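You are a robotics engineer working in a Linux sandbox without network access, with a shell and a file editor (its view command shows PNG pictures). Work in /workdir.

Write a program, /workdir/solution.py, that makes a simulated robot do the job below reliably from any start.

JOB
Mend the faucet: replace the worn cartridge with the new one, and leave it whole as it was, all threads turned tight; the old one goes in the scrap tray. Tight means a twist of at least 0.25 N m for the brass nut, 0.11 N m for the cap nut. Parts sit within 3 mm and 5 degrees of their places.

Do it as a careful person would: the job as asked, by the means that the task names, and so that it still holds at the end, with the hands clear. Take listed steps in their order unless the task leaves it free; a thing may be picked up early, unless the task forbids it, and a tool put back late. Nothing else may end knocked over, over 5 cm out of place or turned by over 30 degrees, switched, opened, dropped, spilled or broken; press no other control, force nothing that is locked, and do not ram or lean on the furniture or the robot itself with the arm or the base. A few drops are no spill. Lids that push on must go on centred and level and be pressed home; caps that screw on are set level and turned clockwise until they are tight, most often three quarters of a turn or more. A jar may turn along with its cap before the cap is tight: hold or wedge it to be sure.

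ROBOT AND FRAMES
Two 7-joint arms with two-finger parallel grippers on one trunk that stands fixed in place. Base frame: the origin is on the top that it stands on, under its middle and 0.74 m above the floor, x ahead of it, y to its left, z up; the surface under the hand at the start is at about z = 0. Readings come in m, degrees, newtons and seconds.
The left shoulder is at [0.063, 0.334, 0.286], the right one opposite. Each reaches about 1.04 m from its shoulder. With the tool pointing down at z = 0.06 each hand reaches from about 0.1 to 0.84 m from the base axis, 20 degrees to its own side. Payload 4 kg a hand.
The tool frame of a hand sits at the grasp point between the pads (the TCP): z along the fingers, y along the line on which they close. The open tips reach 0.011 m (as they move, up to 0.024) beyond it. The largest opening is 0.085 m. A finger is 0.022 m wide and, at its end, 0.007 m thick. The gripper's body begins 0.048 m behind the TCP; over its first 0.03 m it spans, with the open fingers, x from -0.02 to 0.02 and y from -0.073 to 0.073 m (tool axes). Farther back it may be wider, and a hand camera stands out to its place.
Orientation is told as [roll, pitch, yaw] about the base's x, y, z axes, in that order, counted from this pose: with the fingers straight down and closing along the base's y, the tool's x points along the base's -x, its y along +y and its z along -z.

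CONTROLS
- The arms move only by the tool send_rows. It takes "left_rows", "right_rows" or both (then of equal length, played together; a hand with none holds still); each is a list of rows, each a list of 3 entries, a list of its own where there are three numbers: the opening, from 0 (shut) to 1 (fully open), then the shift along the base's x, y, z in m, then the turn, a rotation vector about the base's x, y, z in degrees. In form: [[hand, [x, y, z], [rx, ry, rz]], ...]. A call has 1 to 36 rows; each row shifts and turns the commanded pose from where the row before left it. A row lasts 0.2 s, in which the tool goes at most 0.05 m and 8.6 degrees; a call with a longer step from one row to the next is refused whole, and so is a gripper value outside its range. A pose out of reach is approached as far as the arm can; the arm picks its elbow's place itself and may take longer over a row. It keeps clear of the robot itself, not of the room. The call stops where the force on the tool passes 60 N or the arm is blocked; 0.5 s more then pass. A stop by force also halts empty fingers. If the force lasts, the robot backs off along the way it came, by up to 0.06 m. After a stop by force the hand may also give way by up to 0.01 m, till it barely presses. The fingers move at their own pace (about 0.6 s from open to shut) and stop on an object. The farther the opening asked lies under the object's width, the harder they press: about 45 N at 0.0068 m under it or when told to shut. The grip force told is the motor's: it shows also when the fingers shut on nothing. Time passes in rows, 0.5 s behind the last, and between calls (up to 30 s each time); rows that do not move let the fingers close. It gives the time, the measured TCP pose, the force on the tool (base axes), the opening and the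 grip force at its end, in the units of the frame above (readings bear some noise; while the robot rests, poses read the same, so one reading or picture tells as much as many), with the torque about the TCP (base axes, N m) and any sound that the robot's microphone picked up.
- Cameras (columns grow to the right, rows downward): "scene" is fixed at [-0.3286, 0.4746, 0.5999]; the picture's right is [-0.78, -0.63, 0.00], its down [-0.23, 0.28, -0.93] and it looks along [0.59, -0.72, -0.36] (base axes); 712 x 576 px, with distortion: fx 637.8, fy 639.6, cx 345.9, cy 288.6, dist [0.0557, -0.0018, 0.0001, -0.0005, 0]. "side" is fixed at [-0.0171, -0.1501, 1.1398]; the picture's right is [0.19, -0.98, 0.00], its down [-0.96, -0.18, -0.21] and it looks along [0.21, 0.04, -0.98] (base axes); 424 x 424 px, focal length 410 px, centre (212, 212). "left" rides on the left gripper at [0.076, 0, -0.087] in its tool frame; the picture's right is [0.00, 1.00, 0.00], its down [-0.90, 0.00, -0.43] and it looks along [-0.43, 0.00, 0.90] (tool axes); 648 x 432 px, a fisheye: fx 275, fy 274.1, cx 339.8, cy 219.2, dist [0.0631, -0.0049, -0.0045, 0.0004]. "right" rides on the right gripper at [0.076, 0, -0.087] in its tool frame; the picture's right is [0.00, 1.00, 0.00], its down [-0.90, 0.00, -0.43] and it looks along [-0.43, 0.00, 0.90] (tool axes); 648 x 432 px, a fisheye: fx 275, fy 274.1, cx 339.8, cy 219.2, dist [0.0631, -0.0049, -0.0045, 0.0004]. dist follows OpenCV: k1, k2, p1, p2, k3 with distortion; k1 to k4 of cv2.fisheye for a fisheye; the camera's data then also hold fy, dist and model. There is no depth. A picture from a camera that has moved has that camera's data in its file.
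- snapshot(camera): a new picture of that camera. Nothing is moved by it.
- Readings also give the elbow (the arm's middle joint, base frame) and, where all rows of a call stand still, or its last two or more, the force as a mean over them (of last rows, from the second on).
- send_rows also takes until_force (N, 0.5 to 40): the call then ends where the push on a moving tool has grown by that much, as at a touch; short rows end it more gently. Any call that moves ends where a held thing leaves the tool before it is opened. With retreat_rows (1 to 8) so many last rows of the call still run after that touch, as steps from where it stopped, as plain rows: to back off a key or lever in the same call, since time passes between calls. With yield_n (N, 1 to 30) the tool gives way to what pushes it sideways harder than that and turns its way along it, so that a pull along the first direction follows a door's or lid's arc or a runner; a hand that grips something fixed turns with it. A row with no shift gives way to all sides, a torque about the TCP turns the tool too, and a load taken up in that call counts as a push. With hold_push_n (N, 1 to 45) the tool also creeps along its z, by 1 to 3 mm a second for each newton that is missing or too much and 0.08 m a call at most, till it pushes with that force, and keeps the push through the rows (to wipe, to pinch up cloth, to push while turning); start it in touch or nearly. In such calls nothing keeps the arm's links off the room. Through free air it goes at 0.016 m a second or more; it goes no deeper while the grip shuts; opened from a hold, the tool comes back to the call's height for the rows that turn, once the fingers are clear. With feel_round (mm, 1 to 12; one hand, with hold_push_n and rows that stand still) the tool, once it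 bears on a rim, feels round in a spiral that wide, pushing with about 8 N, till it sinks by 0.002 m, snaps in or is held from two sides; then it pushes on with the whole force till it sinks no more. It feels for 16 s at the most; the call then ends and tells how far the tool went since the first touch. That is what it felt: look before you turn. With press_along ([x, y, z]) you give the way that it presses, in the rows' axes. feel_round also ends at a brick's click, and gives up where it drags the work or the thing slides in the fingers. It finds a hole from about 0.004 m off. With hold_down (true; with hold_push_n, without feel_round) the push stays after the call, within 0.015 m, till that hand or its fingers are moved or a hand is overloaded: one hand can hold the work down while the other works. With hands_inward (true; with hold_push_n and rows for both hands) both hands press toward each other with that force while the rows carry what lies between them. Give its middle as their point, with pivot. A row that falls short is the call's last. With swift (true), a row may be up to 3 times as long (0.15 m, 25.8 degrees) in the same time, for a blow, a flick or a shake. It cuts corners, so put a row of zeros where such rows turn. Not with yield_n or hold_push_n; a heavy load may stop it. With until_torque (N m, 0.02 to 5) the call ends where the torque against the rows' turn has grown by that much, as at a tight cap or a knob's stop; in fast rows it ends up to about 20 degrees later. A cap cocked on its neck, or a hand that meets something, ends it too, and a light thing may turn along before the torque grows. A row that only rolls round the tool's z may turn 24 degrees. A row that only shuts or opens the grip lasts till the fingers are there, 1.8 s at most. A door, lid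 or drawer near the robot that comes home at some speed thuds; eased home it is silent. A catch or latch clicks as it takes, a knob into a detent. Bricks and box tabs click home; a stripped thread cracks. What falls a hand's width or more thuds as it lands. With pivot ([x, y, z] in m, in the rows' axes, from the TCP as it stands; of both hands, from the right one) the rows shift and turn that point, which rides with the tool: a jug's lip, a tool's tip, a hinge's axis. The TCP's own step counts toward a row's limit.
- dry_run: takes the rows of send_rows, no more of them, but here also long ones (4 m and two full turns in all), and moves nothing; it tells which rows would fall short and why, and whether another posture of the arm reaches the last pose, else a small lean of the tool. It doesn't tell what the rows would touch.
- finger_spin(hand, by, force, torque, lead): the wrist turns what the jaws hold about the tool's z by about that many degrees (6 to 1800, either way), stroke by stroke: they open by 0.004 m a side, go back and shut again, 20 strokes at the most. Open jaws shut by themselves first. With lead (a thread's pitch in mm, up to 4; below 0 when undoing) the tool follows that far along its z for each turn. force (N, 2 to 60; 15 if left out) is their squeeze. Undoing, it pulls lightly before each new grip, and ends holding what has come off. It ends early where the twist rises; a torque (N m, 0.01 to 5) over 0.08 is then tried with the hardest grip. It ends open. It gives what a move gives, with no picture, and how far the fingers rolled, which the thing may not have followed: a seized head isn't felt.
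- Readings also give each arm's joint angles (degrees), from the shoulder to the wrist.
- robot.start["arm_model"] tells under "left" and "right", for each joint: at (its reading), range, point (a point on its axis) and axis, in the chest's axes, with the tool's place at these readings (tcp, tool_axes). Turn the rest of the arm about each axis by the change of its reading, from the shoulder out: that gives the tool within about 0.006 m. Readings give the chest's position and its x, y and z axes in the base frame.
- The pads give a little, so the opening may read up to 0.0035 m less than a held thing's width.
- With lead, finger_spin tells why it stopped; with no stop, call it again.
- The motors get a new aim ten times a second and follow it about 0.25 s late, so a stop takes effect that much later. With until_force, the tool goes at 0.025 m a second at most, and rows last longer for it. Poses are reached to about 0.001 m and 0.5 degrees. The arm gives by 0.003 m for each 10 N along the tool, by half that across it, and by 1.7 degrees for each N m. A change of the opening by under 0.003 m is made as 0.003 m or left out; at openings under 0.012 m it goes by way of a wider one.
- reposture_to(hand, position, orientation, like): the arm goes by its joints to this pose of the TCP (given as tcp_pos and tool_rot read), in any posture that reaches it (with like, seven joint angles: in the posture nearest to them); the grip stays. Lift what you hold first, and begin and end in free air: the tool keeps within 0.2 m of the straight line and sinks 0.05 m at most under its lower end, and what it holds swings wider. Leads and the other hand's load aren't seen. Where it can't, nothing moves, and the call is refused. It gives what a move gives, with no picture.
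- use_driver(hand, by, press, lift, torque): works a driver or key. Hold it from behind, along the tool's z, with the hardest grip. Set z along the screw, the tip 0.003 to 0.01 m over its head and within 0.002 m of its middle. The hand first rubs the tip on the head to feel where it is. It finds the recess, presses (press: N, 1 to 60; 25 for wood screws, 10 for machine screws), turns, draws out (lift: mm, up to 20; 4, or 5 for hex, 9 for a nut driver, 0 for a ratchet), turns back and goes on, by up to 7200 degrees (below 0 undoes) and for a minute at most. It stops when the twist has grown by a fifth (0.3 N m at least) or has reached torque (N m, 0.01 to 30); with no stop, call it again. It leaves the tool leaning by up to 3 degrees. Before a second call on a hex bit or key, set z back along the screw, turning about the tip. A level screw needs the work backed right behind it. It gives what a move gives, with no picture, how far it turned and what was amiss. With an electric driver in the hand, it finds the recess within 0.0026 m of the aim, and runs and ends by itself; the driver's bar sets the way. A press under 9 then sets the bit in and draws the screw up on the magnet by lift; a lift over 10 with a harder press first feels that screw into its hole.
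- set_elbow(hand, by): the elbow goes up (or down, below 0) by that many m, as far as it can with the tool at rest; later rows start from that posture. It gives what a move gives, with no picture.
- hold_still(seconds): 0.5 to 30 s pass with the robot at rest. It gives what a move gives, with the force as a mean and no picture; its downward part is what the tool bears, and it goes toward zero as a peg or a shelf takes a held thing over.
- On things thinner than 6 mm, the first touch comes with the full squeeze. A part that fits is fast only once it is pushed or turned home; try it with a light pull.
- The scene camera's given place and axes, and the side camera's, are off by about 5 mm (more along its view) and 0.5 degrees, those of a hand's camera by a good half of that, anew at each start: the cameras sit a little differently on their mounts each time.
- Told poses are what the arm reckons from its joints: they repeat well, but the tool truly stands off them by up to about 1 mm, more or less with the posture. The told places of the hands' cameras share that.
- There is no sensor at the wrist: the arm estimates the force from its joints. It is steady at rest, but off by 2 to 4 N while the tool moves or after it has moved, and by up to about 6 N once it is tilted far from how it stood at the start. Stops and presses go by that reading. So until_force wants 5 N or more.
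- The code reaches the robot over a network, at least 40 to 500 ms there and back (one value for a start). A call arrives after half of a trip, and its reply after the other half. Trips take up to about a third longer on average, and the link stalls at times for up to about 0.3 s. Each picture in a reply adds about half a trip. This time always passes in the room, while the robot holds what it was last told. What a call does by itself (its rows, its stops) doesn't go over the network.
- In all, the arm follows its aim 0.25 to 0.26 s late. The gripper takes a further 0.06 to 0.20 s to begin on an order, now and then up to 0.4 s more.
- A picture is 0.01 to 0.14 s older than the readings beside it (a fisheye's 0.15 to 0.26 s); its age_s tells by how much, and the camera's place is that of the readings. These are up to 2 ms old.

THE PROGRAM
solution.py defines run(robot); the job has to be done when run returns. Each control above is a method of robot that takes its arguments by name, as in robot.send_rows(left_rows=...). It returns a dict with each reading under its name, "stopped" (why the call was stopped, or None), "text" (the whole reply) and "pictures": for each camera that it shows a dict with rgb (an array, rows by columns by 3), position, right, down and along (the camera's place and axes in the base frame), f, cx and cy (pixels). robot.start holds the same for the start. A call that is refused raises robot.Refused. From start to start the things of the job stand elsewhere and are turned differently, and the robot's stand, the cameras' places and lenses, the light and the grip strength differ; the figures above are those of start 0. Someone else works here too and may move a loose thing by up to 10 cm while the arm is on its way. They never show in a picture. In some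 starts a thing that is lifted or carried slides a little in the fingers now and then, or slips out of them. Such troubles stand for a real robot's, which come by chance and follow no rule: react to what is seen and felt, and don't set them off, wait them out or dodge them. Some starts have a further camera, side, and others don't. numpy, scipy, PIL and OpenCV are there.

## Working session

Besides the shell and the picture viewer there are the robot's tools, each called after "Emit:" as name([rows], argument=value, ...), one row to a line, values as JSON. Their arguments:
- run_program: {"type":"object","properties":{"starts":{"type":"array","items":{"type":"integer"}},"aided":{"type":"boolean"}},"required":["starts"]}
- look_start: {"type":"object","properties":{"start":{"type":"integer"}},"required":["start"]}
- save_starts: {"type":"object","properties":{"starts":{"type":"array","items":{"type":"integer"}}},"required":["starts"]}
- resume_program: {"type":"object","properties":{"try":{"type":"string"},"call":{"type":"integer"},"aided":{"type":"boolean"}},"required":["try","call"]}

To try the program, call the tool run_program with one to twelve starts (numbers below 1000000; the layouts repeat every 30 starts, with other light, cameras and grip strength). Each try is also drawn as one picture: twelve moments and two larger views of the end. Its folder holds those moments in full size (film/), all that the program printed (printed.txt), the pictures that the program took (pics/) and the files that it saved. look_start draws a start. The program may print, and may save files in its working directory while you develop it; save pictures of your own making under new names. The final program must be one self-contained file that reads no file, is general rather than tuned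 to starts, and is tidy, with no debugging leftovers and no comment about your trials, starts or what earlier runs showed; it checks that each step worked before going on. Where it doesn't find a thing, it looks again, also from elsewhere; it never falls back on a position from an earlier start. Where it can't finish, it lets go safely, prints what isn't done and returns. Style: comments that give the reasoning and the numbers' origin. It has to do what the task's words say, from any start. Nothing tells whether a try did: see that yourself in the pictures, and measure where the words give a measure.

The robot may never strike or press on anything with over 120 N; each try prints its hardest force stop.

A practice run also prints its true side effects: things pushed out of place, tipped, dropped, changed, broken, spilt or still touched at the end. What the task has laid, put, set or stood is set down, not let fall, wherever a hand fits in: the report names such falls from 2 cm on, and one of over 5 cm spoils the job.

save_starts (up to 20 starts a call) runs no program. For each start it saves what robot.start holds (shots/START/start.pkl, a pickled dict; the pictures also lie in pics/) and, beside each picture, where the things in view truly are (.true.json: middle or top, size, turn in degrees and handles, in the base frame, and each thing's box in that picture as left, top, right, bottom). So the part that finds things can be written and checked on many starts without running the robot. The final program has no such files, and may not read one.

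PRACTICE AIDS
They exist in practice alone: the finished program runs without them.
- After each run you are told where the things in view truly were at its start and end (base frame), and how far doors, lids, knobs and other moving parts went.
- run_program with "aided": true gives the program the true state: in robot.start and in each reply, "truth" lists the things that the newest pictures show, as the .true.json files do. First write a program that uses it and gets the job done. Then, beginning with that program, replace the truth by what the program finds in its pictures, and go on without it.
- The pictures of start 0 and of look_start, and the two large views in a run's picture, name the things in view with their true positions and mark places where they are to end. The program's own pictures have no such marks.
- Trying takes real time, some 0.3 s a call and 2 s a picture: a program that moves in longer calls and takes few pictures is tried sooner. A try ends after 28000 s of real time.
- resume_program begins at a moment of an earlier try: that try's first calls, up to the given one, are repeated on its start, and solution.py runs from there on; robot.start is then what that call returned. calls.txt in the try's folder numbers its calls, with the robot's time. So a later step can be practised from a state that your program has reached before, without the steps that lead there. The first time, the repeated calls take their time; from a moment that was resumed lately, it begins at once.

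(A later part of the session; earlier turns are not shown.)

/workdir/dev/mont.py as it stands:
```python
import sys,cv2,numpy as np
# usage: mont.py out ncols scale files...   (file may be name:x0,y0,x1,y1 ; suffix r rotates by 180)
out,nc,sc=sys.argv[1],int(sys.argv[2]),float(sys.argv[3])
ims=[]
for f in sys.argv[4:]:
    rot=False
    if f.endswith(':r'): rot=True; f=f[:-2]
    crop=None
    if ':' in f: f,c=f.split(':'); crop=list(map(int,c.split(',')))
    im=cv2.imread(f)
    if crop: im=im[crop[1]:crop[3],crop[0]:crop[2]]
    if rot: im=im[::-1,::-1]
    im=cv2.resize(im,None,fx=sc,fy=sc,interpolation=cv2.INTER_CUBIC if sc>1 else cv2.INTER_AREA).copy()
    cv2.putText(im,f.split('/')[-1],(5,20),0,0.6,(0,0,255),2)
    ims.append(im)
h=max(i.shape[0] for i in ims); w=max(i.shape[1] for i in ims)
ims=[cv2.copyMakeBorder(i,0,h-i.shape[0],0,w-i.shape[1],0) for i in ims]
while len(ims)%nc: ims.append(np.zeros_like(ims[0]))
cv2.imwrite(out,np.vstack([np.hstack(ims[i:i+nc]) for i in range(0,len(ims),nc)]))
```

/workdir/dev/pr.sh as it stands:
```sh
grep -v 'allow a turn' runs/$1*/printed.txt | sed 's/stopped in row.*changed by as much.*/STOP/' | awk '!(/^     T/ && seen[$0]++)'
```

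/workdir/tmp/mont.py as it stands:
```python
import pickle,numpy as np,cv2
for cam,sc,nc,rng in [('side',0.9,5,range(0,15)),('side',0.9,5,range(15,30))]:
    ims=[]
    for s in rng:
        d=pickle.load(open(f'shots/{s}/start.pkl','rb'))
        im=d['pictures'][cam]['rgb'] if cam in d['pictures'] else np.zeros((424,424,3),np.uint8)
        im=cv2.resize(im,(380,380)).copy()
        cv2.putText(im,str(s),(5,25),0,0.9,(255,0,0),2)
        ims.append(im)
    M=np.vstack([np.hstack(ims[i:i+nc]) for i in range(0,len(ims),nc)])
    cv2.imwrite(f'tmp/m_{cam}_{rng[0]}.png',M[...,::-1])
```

View /workdir/tmp/a.png

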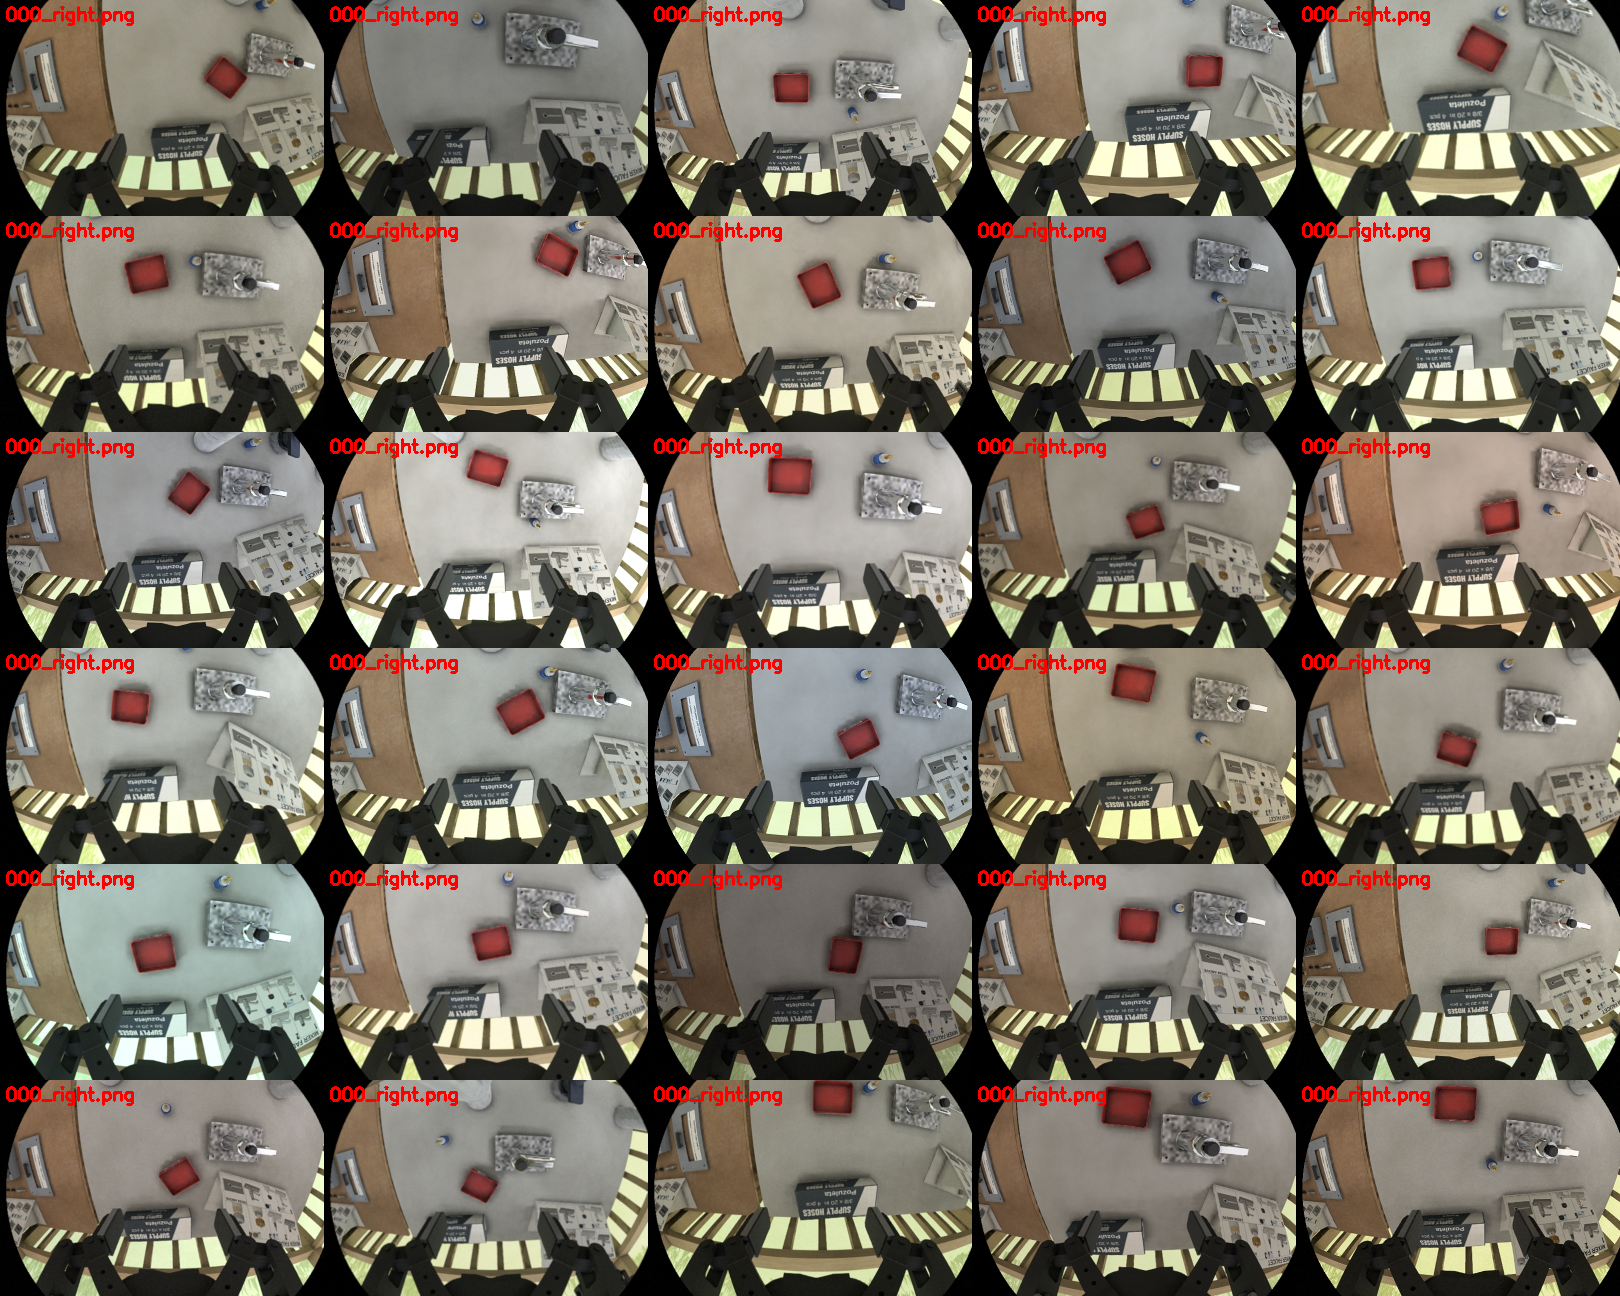

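```bash
cd /workdir; ls runs/007_start7/film runs/007_start7/pics | head -40; python3 -c "
import cv2
print(cv2.imread('runs/007_start7/film.png').shape)"; python3 dev/mont.py tmp/a.png 3 0.75 $(for i in 0 2 3 7 9 12; do echo shots/$i/pics/000_scene.png; done)
```

```text
runs/007_start7/film:
00_48s.png
01_91s.png
02_112s.png
03_126s.png
04_142s.png
05_168s.png
06_187s.png
07_222s.png
08_250s.png
09_281s.png
10_331s.png
11_353s.png

runs/007_start7/pics:
127_right.json
127_right.png
142_right.json
142_right.png
150_right.json
150_right.png
158_right.json
158_right.png
166_right.json
166_right.png
174_right.json
174_right.png
181_right.json
181_right.png
186_right.json
186_right.png
190_right.json
190_right.png
195_right.json
195_right.png
206_right.json
206_right.png
212_right.json
212_right.png
215_right.json
(1000, 1280, 3)
```

View /workdir/tmp/a.png

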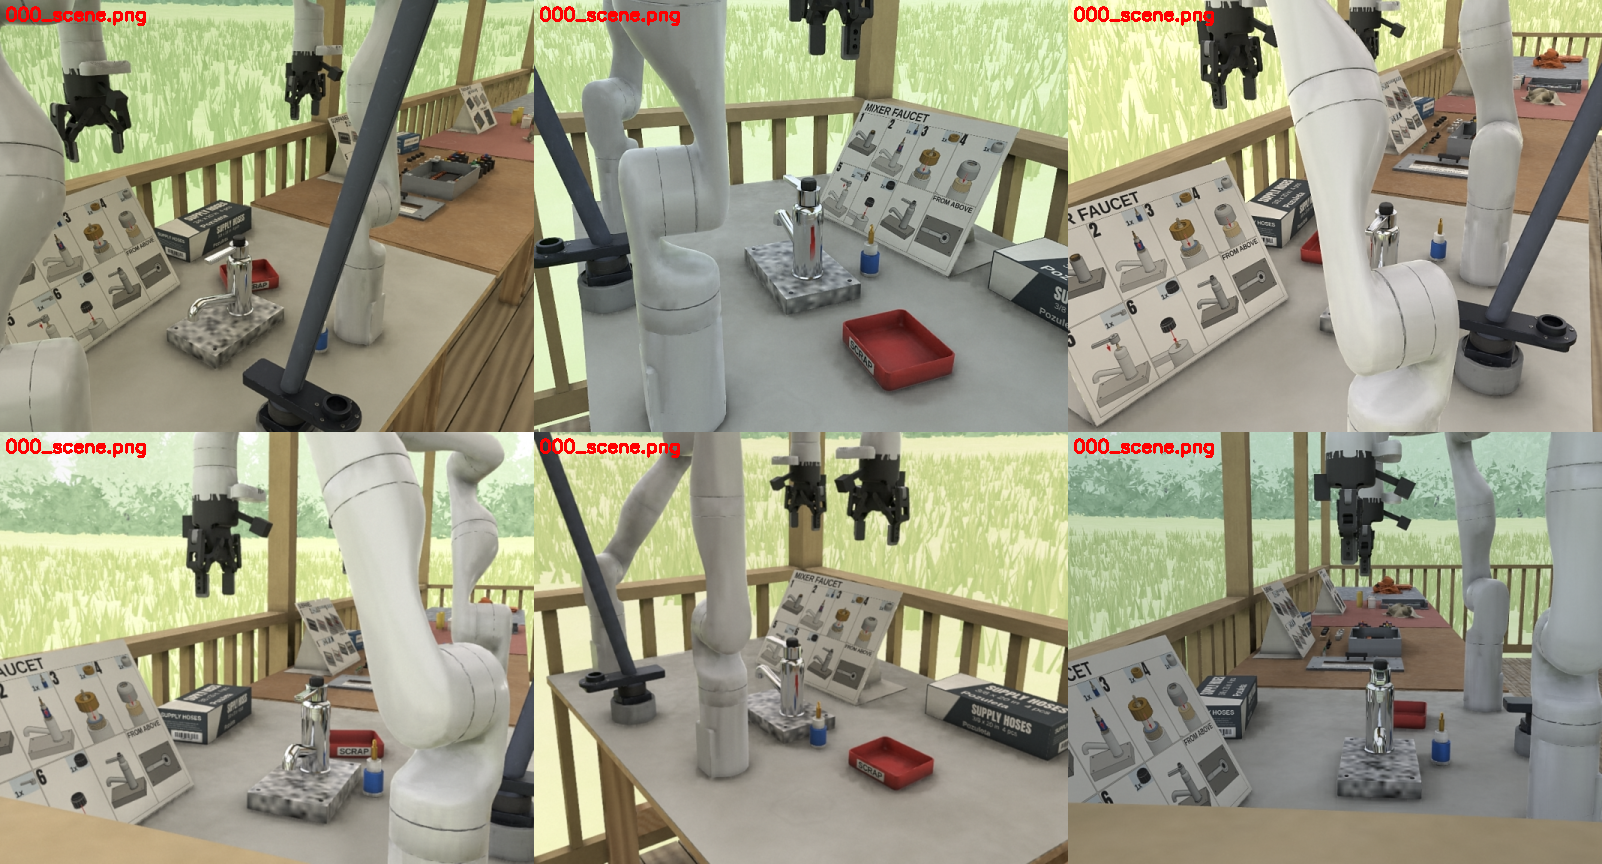

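View /workdir/runs/007_start7/film.png

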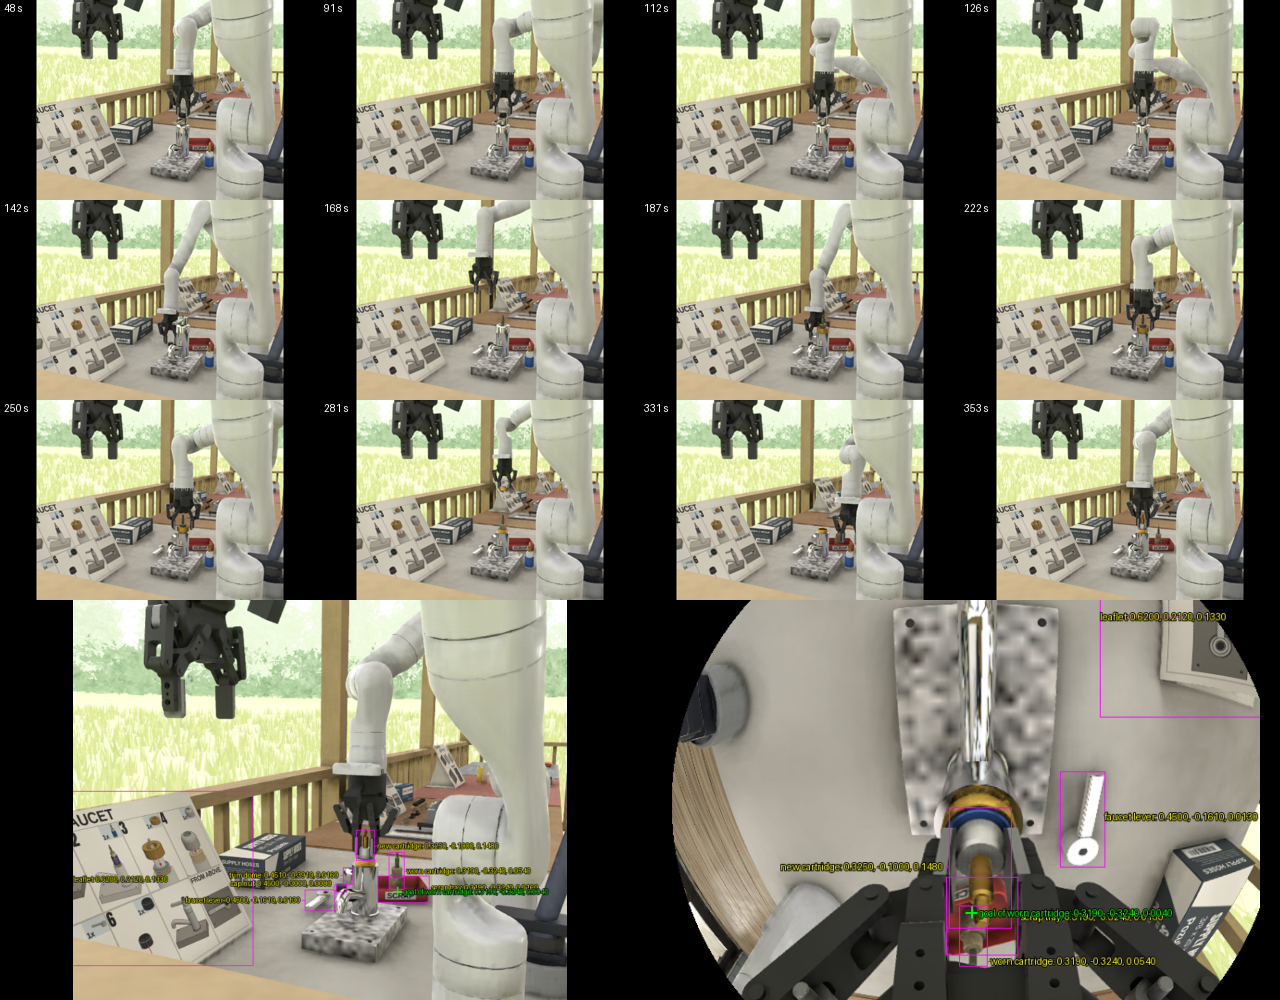

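```bash
cd /workdir; grep -ho "stopped in.*\|the twist.*\|it has come.*\|hand out of reach.*" runs/*/printed.txt | sed 's/[0-9]\+/N/g' | sort | uniq -c | cut -c1-250; bash dev/pr.sh 008_start7 | cut -c1-170 | grep -v "T worn\|T new" | head -120
```

```text
      1 hand out of reach, approached as far as the arm can: row N (row N: joint N at its end (N is at the shoulder); short by N.N m and N.N degrees)
      1 hand out of reach, approached as far as the arm can: row N (row N: the arm would meet the robot's body; short by N.N m and N.N degrees)
      2 it has come off its thread and is still held
     25 stopped in row N (right hand): the force on the tool changed by as much as was asked; the commanded pose now lies on the row's line, as far along as the tool got
      1 stopped in row N (right hand): the held thing left the tool; the commanded pose is now the measured one
      4 stopped in row N (right hand): the torque grew by the amount asked; the commanded pose is now the measured one
      6 the twist at the wrist rose to the torque asked for
grip t 353.6 p [0.3252, -0.0995, 0.1708] r [-0.1, 0.0, -90.3] F [-0.1, 0.7, 0.0] T [-0.25, 0.09, 0.18] op 0.0405 g 0.1 j7 49.0 
 t 354.6 p [0.3245, -0.1001, 0.2499] r [0.2, 0.2, -89.8] F [0.5, 0.4, -1.5] T [0.0, 0.05, -0.08] op 0.0405 g 0.1 j7 49.4 
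 t 357.2 p [0.4396, -0.4706, 0.2493] r [-0.3, -0.1, -90.2] F [-1.4, 2.1, -0.8] T [-0.37, 0.0, -0.11] op 0.0644 g 0.0 j7 117.6 
 t 359.1 p [0.441, -0.4697, 0.023] r [-0.1, -0.1, -90.1] F [0.7, 0.1, 0.7] T [-0.12, 0.36, -0.15] op 0.0644 g 0.0 j7 127.9 
fix t 359.9 p [0.4397, -0.4702, 0.0235] r [0.4, 0.1, -89.6] F [0.0, -0.4, -0.1] T [0.04, 0.08, -0.13] op 0.0644 g 0.0 j7 128.9 
grip t 361.4 p [0.4398, -0.4702, 0.0236] r [0.4, 0.1, -89.6] F [0.1, -0.4, 0.0] T [0.06, 0.09, -0.13] op 0.0464 g 36.5 j7 128.9 
 t 363.4 p [0.4394, -0.4702, 0.2603] r [-0.1, -0.2, -90.2] F [0.5, 0.7, -2.6] T [-0.17, -0.09, -0.06] op 0.0464 g 35.9 j7 116.7 
 t 366.1 p [0.3257, -0.0994, 0.2607] r [-0.2, 0.1, -89.8] F [0.2, -1.0, -2.0] T [0.08, -0.22, -0.29] op 0.0464 g 36.0 j7 49.6 
roll t 368.9 p [0.3262, -0.1, 0.2598] r [-0.1, 0.0, 59.8] F [-0.1, 0.2, -0.9] T [0.02, -0.09, -0.1] op 0.0464 g 36.6 j7 139.1 
 t 369.8 p [0.3241, -0.0996, 0.2256] r [-0.1, 0.1, 60.3] F [0.9, -0.3, -0.5] T [0.08, 0.14, 0.0] op 0.0464 g 36.1 j7 137.3 
fix t 370.6 p [0.3253, -0.1003, 0.2244] r [0.0, 0.1, 60.2] F [0.3, 0.1, -0.2] T [-0.11, -0.05, -0.03] op 0.0464 g 36.4 j7 137.5 
fix t 371.4 p [0.3255, -0.1005, 0.2252] r [0.3, -0.2, 59.7] F [0.1, 0.8, -1.2] T [-0.18, 0.13, -0.01] op 0.0464 g 36.2 j7 137.2 
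 t 372.2 p [0.3243, -0.0995, 0.1902] r [0.0, 0.1, 60.2] F [0.5, -0.3, -1.5] T [0.11, 0.22, 0.1] op 0.0464 g 36.6 j7 135.3 
fix t 373.2 p [0.3258, -0.1001, 0.1902] r [0.0, 0.1, 59.6] F [0.1, 0.4, -0.8] T [0.07, 0.03, 0.03] op 0.0464 g 36.0 j7 135.1 
fix t 374.2 p [0.3245, -0.0996, 0.1897] r [0.0, 0.1, 60.2] F [0.2, 0.4, -0.8] T [0.07, -0.07, -0.03] op 0.0464 g 36.5 j7 135.3 
     T brass nut [0.325, -0.1, 0.175] [0.048, 0.048, 0.018] 103.0 0 [0.166, 0.185]
     T trim dome [0.451, -0.391, 0.016] [0.055, 0.055, 0.032] -90.0 0 [0.0, 0.032]
     T faucet lever [0.45, -0.161, 0.013] [0.115, 0.04, 0.026] -90.0 0 [0.0, 0.026]
     T cap nut [0.45, -0.3, 0.008] [0.027, 0.027, 0.015] -3.0 0 [0.0, 0.015]
down t 377.0 p [0.3249, -0.0999, 0.1578] r [0.1, -0.1, 60.2] F [1.2, 0.3, -0.4] T [-0.18, 0.27, -0.06] op 0.0464 g 36.0 j7 133.1 STOP
     T brass nut [0.325, -0.1, 0.143] [0.048, 0.048, 0.018] 103.0 0 [0.134, 0.152]
preload t 378.1 p [0.3249, -0.0999, 0.1578] r [0.2, -0.1, 60.2] F [1.1, -0.3, 2.1] T [-0.17, 0.25, -0.03] op 0.0464 g 36.1 j7 133.2 
screw t 382.3 p [0.3246, -0.0995, 0.1565] r [-0.1, -0.5, 120.0] F [-5.7, 0.6, 4.1] T [0.2, 0.2, -0.07] op 0.0461 g 35.9 j7 -45.0 
     T brass nut [0.325, -0.1, 0.142] [0.048, 0.048, 0.018] 164.0 0 [0.133, 0.151]
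grip t 384.4 p [0.3248, -0.0995, 0.1566] r [-0.2, -0.5, 119.5] F [0.8, -0.6, -0.2] T [0.04, 0.16, -0.12] op 0.0604 g 0.1 j7 -45.3 
back t 388.7 p [0.3258, -0.0997, 0.1551] r [0.1, -0.2, 60.2] F [0.0, 1.0, -1.0] T [-0.08, -0.15, 0.06] op 0.0604 g 0.0 j7 137.6 
grip t 389.9 p [0.3253, -0.0994, 0.1551] r [0.2, -0.2, 60.1] F [-1.3, 3.4, -0.8] T [-0.16, -0.18, -0.06] op 0.0464 g 36.4 j7 137.6 
screw t 394.2 p [0.3245, -0.0991, 0.1543] r [-0.2, -0.4, 119.9] F [-3.4, -1.9, 0.0] T [-0.15, 0.23, 0.06] op 0.0464 g 35.9 j7 -42.8 
     T brass nut [0.325, -0.1, 0.141] [0.048, 0.048, 0.018] -136.0 0 [0.132, 0.15]
grip t 396.3 p [0.3246, -0.0989, 0.1544] r [-0.2, -0.3, 119.4] F [0.5, 0.5, -1.2] T [-0.26, 0.11, 0.03] op 0.0604 g 0.0 j7 -43.3 
back t 400.6 p [0.3253, -0.0994, 0.1537] r [0.2, -0.4, 60.4] F [1.0, -0.5, -0.9] T [0.13, 0.12, -0.3] op 0.0604 g 0.1 j7 135.4 
grip t 401.9 p [0.3251, -0.0991, 0.1534] r [-0.2, -0.1, 60.3] F [-0.6, 2.6, -1.0] T [-0.1, -0.06, -0.12] op 0.0464 g 36.1 j7 135.1 
slow t 405.3 p [0.3253, -0.1, 0.1532] r [0.0, -0.2, 0.1] F [2.1, 1.1, -1.0] T [-0.57, -0.18, -0.16] op 0.0464 g 35.3 j7 84.5 
slow t 407.9 p [0.3251, -0.1006, 0.1526] r [-0.1, -0.1, -60.0] F [-1.9, -3.6, 0.0] T [0.43, -0.62, -0.04] op 0.0461 g 35.4 j7 36.4 
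slow t 411.3 p [0.3244, -0.1006, 0.1525] r [0.0, -0.4, -119.7] F [-2.6, -3.2, -0.9] T [-0.01, 0.07, -0.12] op 0.0461 g 35.3 j7 -10.3 
slow t 414.7 p [0.324, -0.1, 0.1523] r [0.1, -0.4, 179.8] F [-2.0, -1.7, -0.8] T [0.06, 0.33, 0.06] op 0.0461 g 35.1 j7 -58.7 
slow t 417.4 p [0.3245, -0.0991, 0.1522] r [0.1, -0.4, 120.3] F [-3.5, -1.2, -1.2] T [-0.24, 0.15, 0.0] op 0.0461 g 34.9 j7 -109.6 
     T brass nut [0.325, -0.1, 0.139] [0.048, 0.048, 0.018] -76.0 0 [0.13, 0.148]
grip t 419.4 p [0.3246, -0.099, 0.1523] r [0.1, -0.4, 120.3] F [0.3, -0.4, -1.9] T [-0.17, -0.09, -0.02] op 0.0604 g 0.0 j7 -109.6 
back t 424.6 p [0.3254, -0.0992, 0.154] r [0.1, -0.2, 60.2] F [0.7, -0.3, -0.3] T [-0.11, -0.1, -0.09] op 0.0604 g 0.2 j7 129.2 
grip t 425.9 p [0.3251, -0.0997, 0.1543] r [0.2, -0.2, 60.1] F [0.2, -0.4, 1.8] T [0.15, 0.15, -0.06] op 0.0461 g 36.7 j7 129.3 
slow t 429.3 p [0.325, -0.1001, 0.1536] r [0.1, -0.1, 0.2] F [0.4, 4.0, -0.7] T [-0.61, -0.09, -0.02] op 0.0461 g 36.5 j7 76.5 
slow t 433.9 p [0.3248, -0.1005, 0.1533] r [-0.1, 0.1, -59.9] F [-0.8, -0.6, -1.1] T [-0.35, 0.3, -0.07] op 0.0461 g 36.2 j7 26.4 
slow t 436.8 p [0.3248, -0.1004, 0.1529] r [-0.2, -0.2, -118.3] F [-1.7, 0.4, -0.3] T [-0.27, -0.43, -0.61] op 0.0461 g 36.8 j7 -19.4 stopped in row 10 (right hand): the 
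     | stopped in row 10 (right hand): the torque grew by the amount asked; the commanded pose is now the measured one
     T brass nut [0.325, -0.1, 0.139] [0.048, 0.048, 0.018] 107.0 0 [0.13, 0.148]
step t 437.8 p [0.3248, -0.1004, 0.1529] r [-0.2, -0.1, -120.4] F [0.4, -0.1, 1.3] T [-0.29, 0.29, 0.48] op 0.0461 g 36.4 j7 -21.0 
step t 438.7 p [0.3247, -0.1004, 0.1529] r [-0.1, -0.1, -123.0] F [-0.1, 0.1, 2.0] T [-0.18, 0.1, 0.66] op 0.0461 g 36.8 j7 -23.0 
     T brass nut [0.325, -0.1, 0.139] [0.048, 0.048, 0.018] 102.0 0 [0.13, 0.148]
grip t 439.9 p [0.3248, -0.1004, 0.1528] r [-0.1, 0.0, -123.8] F [0.0, 0.2, 0.2] T [-0.02, -0.18, -0.02] op 0.0644 g 0.0 j7 -23.6 
 t 441.3 p [0.3246, -0.1004, 0.2512] r [-0.1, 0.1, -123.8] F [0.4, 0.1, -1.4] T [-0.13, 0.01, -0.21] op 0.0644 g 0.1 j7 -14.3 
 t 442.9 p [0.3248, -0.1, 0.2503] r [0.2, -0.2, -90.1] F [0.3, 0.2, -0.7] T [-0.21, -0.13, 0.06] op 0.0644 g 0.1 j7 10.6 
 t 443.7 p [0.3248, -0.1, 0.2503] r [0.1, -0.2, -90.1] F [0.5, 0.4, -0.9] T [-0.18, -0.04, 0.05] op 0.0644 g 0.1 j7 10.6 
 t 446.7 p [0.4502, -0.3899, 0.2498] r [-0.3, 0.2, -89.8] F [-0.2, 0.3, -1.4] T [-0.06, -0.19, 0.07] op 0.0712 g 0.1 j7 49.9 
 t 449.3 p [0.4516, -0.3913, 0.0245] r [0.1, -0.1, -90.0] F [-1.0, -0.3, -1.3] T [0.07, -0.2, -0.04] op 0.0712 g 0.1 j7 33.6 
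fix t 450.1 p [0.4502, -0.3905, 0.023] r [0.1, -0.1, -89.9] F [-0.3, 0.1, -1.4] T [0.01, -0.23, -0.02] op 0.0712 g 0.0 j7 33.3 
fix t 451.1 p [0.4504, -0.3908, 0.0243] r [-0.1, 0.4, -90.5] F [0.5, -0.5, -2.0] T [0.12, -0.03, -0.09] op 0.0712 g 0.1 j7 33.6 
grip t 452.6 p [0.4504, -0.3908, 0.0243] r [-0.1, 0.4, -90.4] F [0.5, -0.4, -1.9] T [0.11, -0.05, -0.11] op 0.0547 g 45.6 j7 33.5 
 t 454.4 p [0.4504, -0.3904, 0.2602] r [-0.2, 0.1, -89.8] F [-0.2, 0.9, -2.2] T [-0.3, 0.0, -0.06] op 0.0547 g 46.2 j7 50.9 
 t 456.7 p [0.3242, -0.0998, 0.2604] r [0.1, -0.4, -89.9] F [0.9, -1.4, -1.0] T [0.4, 0.18, -0.1] op 0.0547 g 45.5 j7 12.4 
 t 457.5 p [0.3256, -0.1006, 0.2244] r [-0.2, 0.2, -90.3] F [0.2, -2.0, -0.9] T [0.11, -0.08, 0.02] op 0.0547 g 45.7 j7 9.5 
fix t 458.3 p [0.3251, -0.1001, 0.2254] r [0.0, -0.3, -89.8] F [0.3, -1.3, -2.0] T [0.15, -0.05, 0.02] op 0.0547 g 45.7 j7 9.6 
 t 459.3 p [0.3252, -0.0999, 0.1796] r [0.2, 0.2, -89.9] F [0.6, -0.6, -0.4] T [0.1, -0.01, 0.09] op 0.0547 g 45.6 j7 6.0 
down t 461.7 p [0.325, -0.1005, 0.1549] r [0.1, 0.2, -89.9] F [0.4, 0.7, 0.1] T [-0.15, 0.08, -0.14] op 0.0547 g 45.7 j7 3.1 STOP
     T trim dome [0.325, -0.1, 0.146] [0.055, 0.055, 0.032] -89.0 0 [0.13, 0.163]
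press t 462.7 p [0.325, -0.1005, 0.1548] r [0.1, 0.2, -89.9] F [0.2, 0.4, 2.1] T [-0.14, 0.11, -0.14] op 0.0547 g 45.8 j7 3.2 
press t 463.5 p [0.325, -0.1003, 0.1547] r [0.1, 0.3, -89.9] F [-0.5, -0.8, 7.4] T [-0.13, 0.15, -0.14] op 0.0547 g 45.5 j7 3.2 
press t 464.4 p [0.3249, -0.1002, 0.1547] r [0.1, 0.2, -89.9] F [-0.9, -1.4, 10.1] T [-0.14, 0.17, -0.14] op 0.0547 g 46.2 j7 3.2 
press t 465.2 p [0.3249, -0.1002, 0.1546] r [0.1, 0.2, -89.9] F [-1.3, -2.5, 15.3] T [-0.15, 0.19, -0.13] op 0.0547 g 45.7 j7 3.2 
press t 466.0 p [0.3249, -0.1001, 0.1546] r [0.1, 0.2, -89.9] F [-1.7, -3.1, 17.9] T [-0.16, 0.21, -0.13] op 0.0547 g 45.7 j7 3.1 
press t 466.8 p [0.3249, -0.1001, 0.1545] r [0.2, 0.2, -89.9] F [-2.3, -4.2, 23.0] T [-0.18, 0.2, -0.14] op 0.0547 g 45.9 j7 3.1 
press t 467.7 p [0.325, -0.0995, 0.1541] r [0.3, 0.1, -89.9] F [-2.7, -4.4, 24.6] T [-0.17, 0.11, -0.12] op 0.0547 g 45.9 j7 3.0 
press t 468.5 p [0.3251, -0.0997, 0.153] r [0.3, 0.2, -89.9] F [-3.4, -3.7, 25.5] T [-0.08, 0.09, -0.1] op 0.0547 g 46.0 j7 3.0 
     T trim dome [0.325, -0.1, 0.146] [0.055, 0.055, 0.032] -89.0 0 [0.13, 0.162]
relax t 469.5 p [0.3251, -0.0998, 0.1531] r [0.2, 0.2, -89.9] F [-2.0, -1.3, 12.9] T [-0.05, 0.03, -0.09] op 0.0547 g 45.8 j7 3.1 
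grip t 471.0 p [0.325, -0.0999, 0.1532] r [0.1, 0.2, -90.0] F [0.7, -0.1, -0.8] T [0.02, -0.03, -0.1] op 0.0704 g 0.0 j7 3.1 
 t 472.9 p [0.3253, -0.1002, 0.2449] r [0.1, -0.3, -90.0] F [-0.1, 0.2, -1.1] T [-0.12, -0.15, -0.09] op 0.0704 g 0.1 j7 11.4 
 t 475.1 p [0.45, -0.1981, 0.2502] r [-0.1, 0.1, -90.1] F [-0.4, 0.2, -0.3] T [0.01, -0.02, 0.12] op 0.0564 g 0.1 j7 31.4 
 t 476.9 p [0.4495, -0.1989, 0.0253] r [-0.2, 0.1, -90.1] F [1.3, 0.2, -1.3] T [0.08, 0.03, 0.03] op 0.0564 g 0.0 j7 13.6 
fix t 478.5 p [0.4506, -0.2003, 0.0254] r [0.1, -0.3, -90.1] F [0.7, 0.2, -1.3] T [-0.14, 0.04, -0.16] op 0.0564 g 0.1 j7 13.3 
fix t 479.3 p [0.4497, -0.1995, 0.0251] r [0.3, 0.2, -89.7] F [0.6, 0.2, -1.4] T [0.04, 0.09, -0.14] op 0.0564 g 0.0 j7 13.4 
grip t 481.1 p [0.4498, -0.1996, 0.025] r [0.2, 0.1, -89.7] F [0.0, 0.0, -1.1] T [0.01, 0.09, -0.15] op 0.0399 g 46.3 j7 13.5 
 t 483.1 p [0.449, -0.1995, 0.2611] r [0.0, 0.0, -90.2] F [0.5, 0.6, -2.9] T [-0.23, 0.01, -0.14] op 0.0399 g 46.0 j7 32.1 
 t 484.5 p [0.3248, -0.1006, 0.2599] r [0.1, -0.1, -90.2] F [0.7, -0.7, -1.8] T [0.03, 0.2, 0.04] op 0.0399 g 45.8 j7 13.4 
 t 485.4 p [0.3257, -0.0995, 0.2272] r [0.0, 0.0, -89.6] F [-0.5, 0.0, -1.2] T [-0.01, -0.22, -0.11] op 0.0399 g 46.0 j7 10.9 
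fix t 486.2 p [0.3256, -0.0999, 0.2281] r [-0.2, 0.4, -90.2] F [-0.1, 0.3, -2.1] T [-0.17, -0.11, -0.08] op 0.0399 g 45.5 j7 10.9 
fix t 487.0 p [0.3246, -0.1003, 0.2279] r [0.0, -0.1, -90.2] F [0.1, -0.3, -1.8] T [0.0, 0.01, -0.08] op 0.0399 g 45.9 j7 10.5 
     T faucet lever [0.325, -0.062, 0.216] [0.115, 0.04, 0.026] -90.0 0 [0.202, 0.229]
down t 490.4 p [0.3249, -0.1008, 0.1894] r [0.0, -0.1, -89.7] F [0.5, -1.1, 1.2] T [-0.09, -0.06, 0.2] op 0.0399 g 46.1 j7 8.0 STOP
     T faucet lever [0.325, -0.062, 0.177] [0.115, 0.04, 0.026] -89.0 0 [0.164, 0.191]
grip t 491.6 p [0.3248, -0.1007, 0.1894] r [-0.1, -0.1, -89.7] F [0.5, -0.2, 0.3] T [-0.08, -0.04, 0.2] op 0.0559 g 0.1 j7 8.0 
 t 492.6 p [0.3242, -0.1005, 0.2503] r [0.1, 0.1, -90.2] F [-0.8, 0.1, -2.1] T [-0.14, 0.07, -0.23] op 0.0559 g 0.0 j7 13.3 
 t 495.2 p [0.4505, -0.2986, 0.2492] r [0.1, -0.1, -89.7] F [-0.4, 0.5, -1.6] T [-0.2, -0.05, -0.15] op 0.0428 g 0.1 j7 42.1 
 t 497.7 p [0.4501, -0.3007, 0.026] r [0.1, 0.0, -90.2] F [0.7, -0.5, -1.7] T [0.05, 0.09, -0.08] op 0.0428 g 0.0 j7 23.5 
fix t 498.8 p [0.4509, -0.2995, 0.0256] r [-0.1, -0.1, -89.9] F [-0.2, -0.1, -1.3] T [-0.03, -0.06, 0.03] op 0.0428 g 0.1 j7 24.0 
fix t 500.4 p [0.4489, -0.3009, 0.0246] r [-0.1, -0.1, -89.9] F [0.2, 0.8, 0.0] T [-0.13, -0.1, -0.05] op 0.0428 g 0.1 j7 23.8 
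grip t 502.0 p [0.4489, -0.3009, 0.0244] r [-0.1, -0.1, -89.9] F [1.1, 1.0, -0.6] T [-0.14, 0.13, 0.02] op 0.0269 g 46.0 j7 23.8 
 t 503.8 p [0.4499, -0.2993, 0.2608] r [0.0, 0.4, -90.3] F [0.2, 1.1, -1.6] T [-0.1, 0.1, 0.03] op 0.0269 g 45.5 j7 43.2 
 t 505.8 p [0.3252, -0.0994, 0.2599] r [0.1, -0.2, -89.7] F [0.9, -0.4, -0.8] T [0.01, -0.03, -0.02] op 0.0269 g 46.2 j7 14.4 
roll t 508.6 p [0.3257, -0.1001, 0.2608] r [0.1, -0.1, 60.2] F [0.3, 1.1, -1.5] T [-0.32, -0.04, -0.03] op 0.0269 g 45.9 j7 130.2 
 t 509.4 p [0.3251, -0.0999, 0.2269] r [0.2, -0.1, 60.0] F [-0.8, -0.1, 0.0] T [-0.01, -0.07, 0.07] op 0.0269 g 46.3 j7 130.7 
fix t 510.2 p [0.3249, -0.0997, 0.2283] r [-0.2, 0.2, 60.0] F [0.5, 0.1, 0.0] T [0.04, 0.05, -0.01] op 0.0269 g 45.6 j7 130.7 
     T faucet lever [0.324, -0.062, 0.177] [0.115, 0.04, 0.026] -89.0 1 [0.164, 0.191]
     T cap nut [0.325, -0.1, 0.211] [0.027, 0.027, 0.015] 147.0 0 [0.204, 0.219]
down t 512.2 p [0.3245, -0.1004, 0.2166] r [-0.2, 0.2, 60.1] F [-0.6, 0.5, -0.1] T [-0.25, -0.04, 0.01] op 0.0269 g 46.2 j7 130.1 STOP
     T cap nut [0.325, -0.1, 0.2] [0.027, 0.027, 0.015] 147.0 0 [0.192, 0.207]
preload t 513.2 p [0.3245, -0.1004, 0.2166] r [-0.2, 0.2, 60.1] F [-0.9, 0.1, 2.0] T [-0.26, -0.04, 0.01] op 0.0269 g 46.0 j7 130.1 
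screw t 517.6 p [0.325, -0.1002, 0.2161] r [-0.4, -0.6, 119.9] F [-2.1, 1.4, 4.0] T [-0.12, 0.16, -0.1] op 0.0269 g 45.7 j7 -48.4 
     T cap nut [0.325, -0.1, 0.199] [0.027, 0.027, 0.015] -153.0 0 [0.191, 0.207]
grip t 519.4 p [0.3251, -0.1002, 0.2161] r [-0.4, -0.7, 119.8] F [0.1, 0.5, 0.1] T [-0.09, 0.01, -0.15] op 0.0388 g 0.1 j7 -48.5 
back t 523.9 p [0.3252, -0.1003, 0.2144] r [0.0, -0.3, 60.0] F [1.0, 0.3, -0.7] T [-0.07, 0.13, -0.16] op 0.0388 g 0.0 j7 139.6 
grip t 525.6 p [0.3247, -0.1, 0.2143] r [0.0, -0.2, 59.9] F [0.2, 0.0, -1.2] T [0.0, -0.12, -0.04] op 0.0269 g 45.6 j7 139.5 
screw t 531.3 p [0.3247, -0.0996, 0.2137] r [-0.1, -0.2, 119.8] F [-0.6, -1.9, 0.6] T [0.15, 0.08, -0.24] op 0.0269 g 45.5 j7 -46.0 
     | heard: snap
     T faucet lever [0.343, -0.133, 0.176] [0.115, 0.04, 0.026] 118.0 0 [0.163, 0.189]
     T cap nut [0.325, -0.1, 0.198] [0.027, 0.027, 0.015] -94.0 0 [0.191, 0.206]
grip t 532.5 p [0.325, -0.0997, 0.2127] r [-0.1, -0.2, 119.8] F [0.0, -0.3, -1.4] T [0.04, 0.01, -0.11] op 0.0388 g 0.0 j7 -46.0 
back t 537.2 p [0.3249, -0.1002, 0.2125] r [0.0, -0.2, 60.0] F [-0.7, -0.1, -0.7] T [0.07, -0.06, -0.01] op 0.0388 g 0.0 j7 135.2 
grip t 538.7 p [0.3246, -0.1, 0.2129] r [0.0, -0.2, 59.9] F [-1.0, 0.2, -0.5] T [0.09, -0.12, -0.07] op 0.0269 g 46.0 j7 135.2 
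slow t 540.6 p [0.3246, -0.1, 0.2128] r [0.0, -0.2, 33.5] F [-0.4, -0.3, -0.8] T [-0.01, -0.08, -0.15] op 0.0269 g 45.9 j7 113.7 stopped in row 5 (right hand): the torque
```

```bash
mkdir -p /workdir/src; cd /workdir; python3 - <<'E'
import pickle,numpy as np
for f in ['003_start7/f2','004_start7/a1','006_start7/cap_held','006_start7/lever_parked','007_start7/new0','007_start7/new1','007_start7/nut_parked','006_start7/dome_parked','007_start7/bore0']:
    d=pickle.load(open(f'runs/{f}.pkl','rb'))
    p=d['pic']; print(f,d['tcp'],d.get('op'),{k:(np.round(v,4).tolist() if k not in('model',) else v) for k,v in p.items() if k not in('rgb',)} if f.endswith('f2') else '')
    if f.endswith('f2'):
        for t in d['truth']: print(t)
E
python3 dev/mont.py tmp/a.png 4 3.0 runs/006_start7/cap_held.png:275,210,405,340 runs/006_start7/lever_parked.png:280,170,410,300 runs/006_start7/dome_parked.png:280,170,410,300 runs/007_start7/nut_parked.png:280,170,410,300 runs/007_start7/new1.png:275,190,405,360 runs/006_start7/dome_held.png:275,200,405,360 runs/007_start7/nut_held.png:275,200,405,360 runs/007_start7/old_held.png:275,190,405,360
```

```text
003_start7/f2 [ 0.3254 -0.1     0.2306] None {'position': [0.2497, -0.0997, 0.3179], 'right': [0.0006, 1.0, -0.0006], 'down': [0.9033, -0.0002, 0.429], 'along': [0.429, -0.0008, -0.9033], 'f': 275.0, 'cx': 339.8, 'cy': 219.2, 'fy': 274.1, 'dist': [0.0631, -0.0049, -0.0045, 0.0004], 'model': 'fisheye', 'age_s': 0.202}
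{'name': 'new cartridge', 'centre': [0.217, -0.103, 0.05], 'size': [0.035, 0.035, 0.1], 'yaw': 168.0, 'tilt': 0, 'foot_top_z': [0.0, 0.1]}
{'name': 'trim dome', 'centre': [0.325, -0.1, 0.145], 'size': [0.055, 0.055, 0.032], 'yaw': -90.0, 'tilt': 0, 'foot_top_z': [0.129, 0.161]}
{'name': 'faucet lever', 'centre': [0.325, -0.062, 0.176], 'size': [0.115, 0.04, 0.026], 'yaw': -90.0, 'tilt': 0, 'foot_top_z': [0.163, 0.189]}
{'name': 'cap nut', 'centre': [0.325, -0.1, 0.197], 'size': [0.027, 0.027, 0.015], 'yaw': -90.0, 'tilt': 0, 'foot_top_z': [0.189, 0.204]}
{'name': 'scrap', 'top': [0.319, -0.324, 0.004], 'size': [0.124, 0.104], 'yaw': -156.0}
{'name': 'scrap tray', 'centre': [0.319, -0.324, 0.016], 'size': [0.13, 0.11, 0.032], 'yaw': -156.0, 'tilt': 0, 'foot_top_z': [0.0, 0.032]}
{'name': 'leaflet', 'centre': [0.62, 0.212, 0.133], 'size': [0.42, 0.193, 0.265], 'yaw': -90.0, 'tilt': 0, 'foot_top_z': [0.0, 0.265]}
004_start7/a1 [ 0.3261 -0.1001  0.216 ] 0.0423 
006_start7/cap_held [ 0.4498 -0.2997  0.2795] 0.0269 
006_start7/lever_parked [ 0.4496 -0.2002  0.0643] 0.0559 
007_start7/new0 [ 0.2171 -0.1031  0.1195] 0.0405 
007_start7/new1 [ 0.217  -0.1029  0.073 ] 0.0245 
007_start7/nut_parked [ 0.4395 -0.4699  0.0658] 0.0644 
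006_start7/dome_parked [ 0.4504 -0.3899  0.0629] 0.0707 
007_start7/bore0 [ 0.3258 -0.1007  0.216 ] 0.0405 
```

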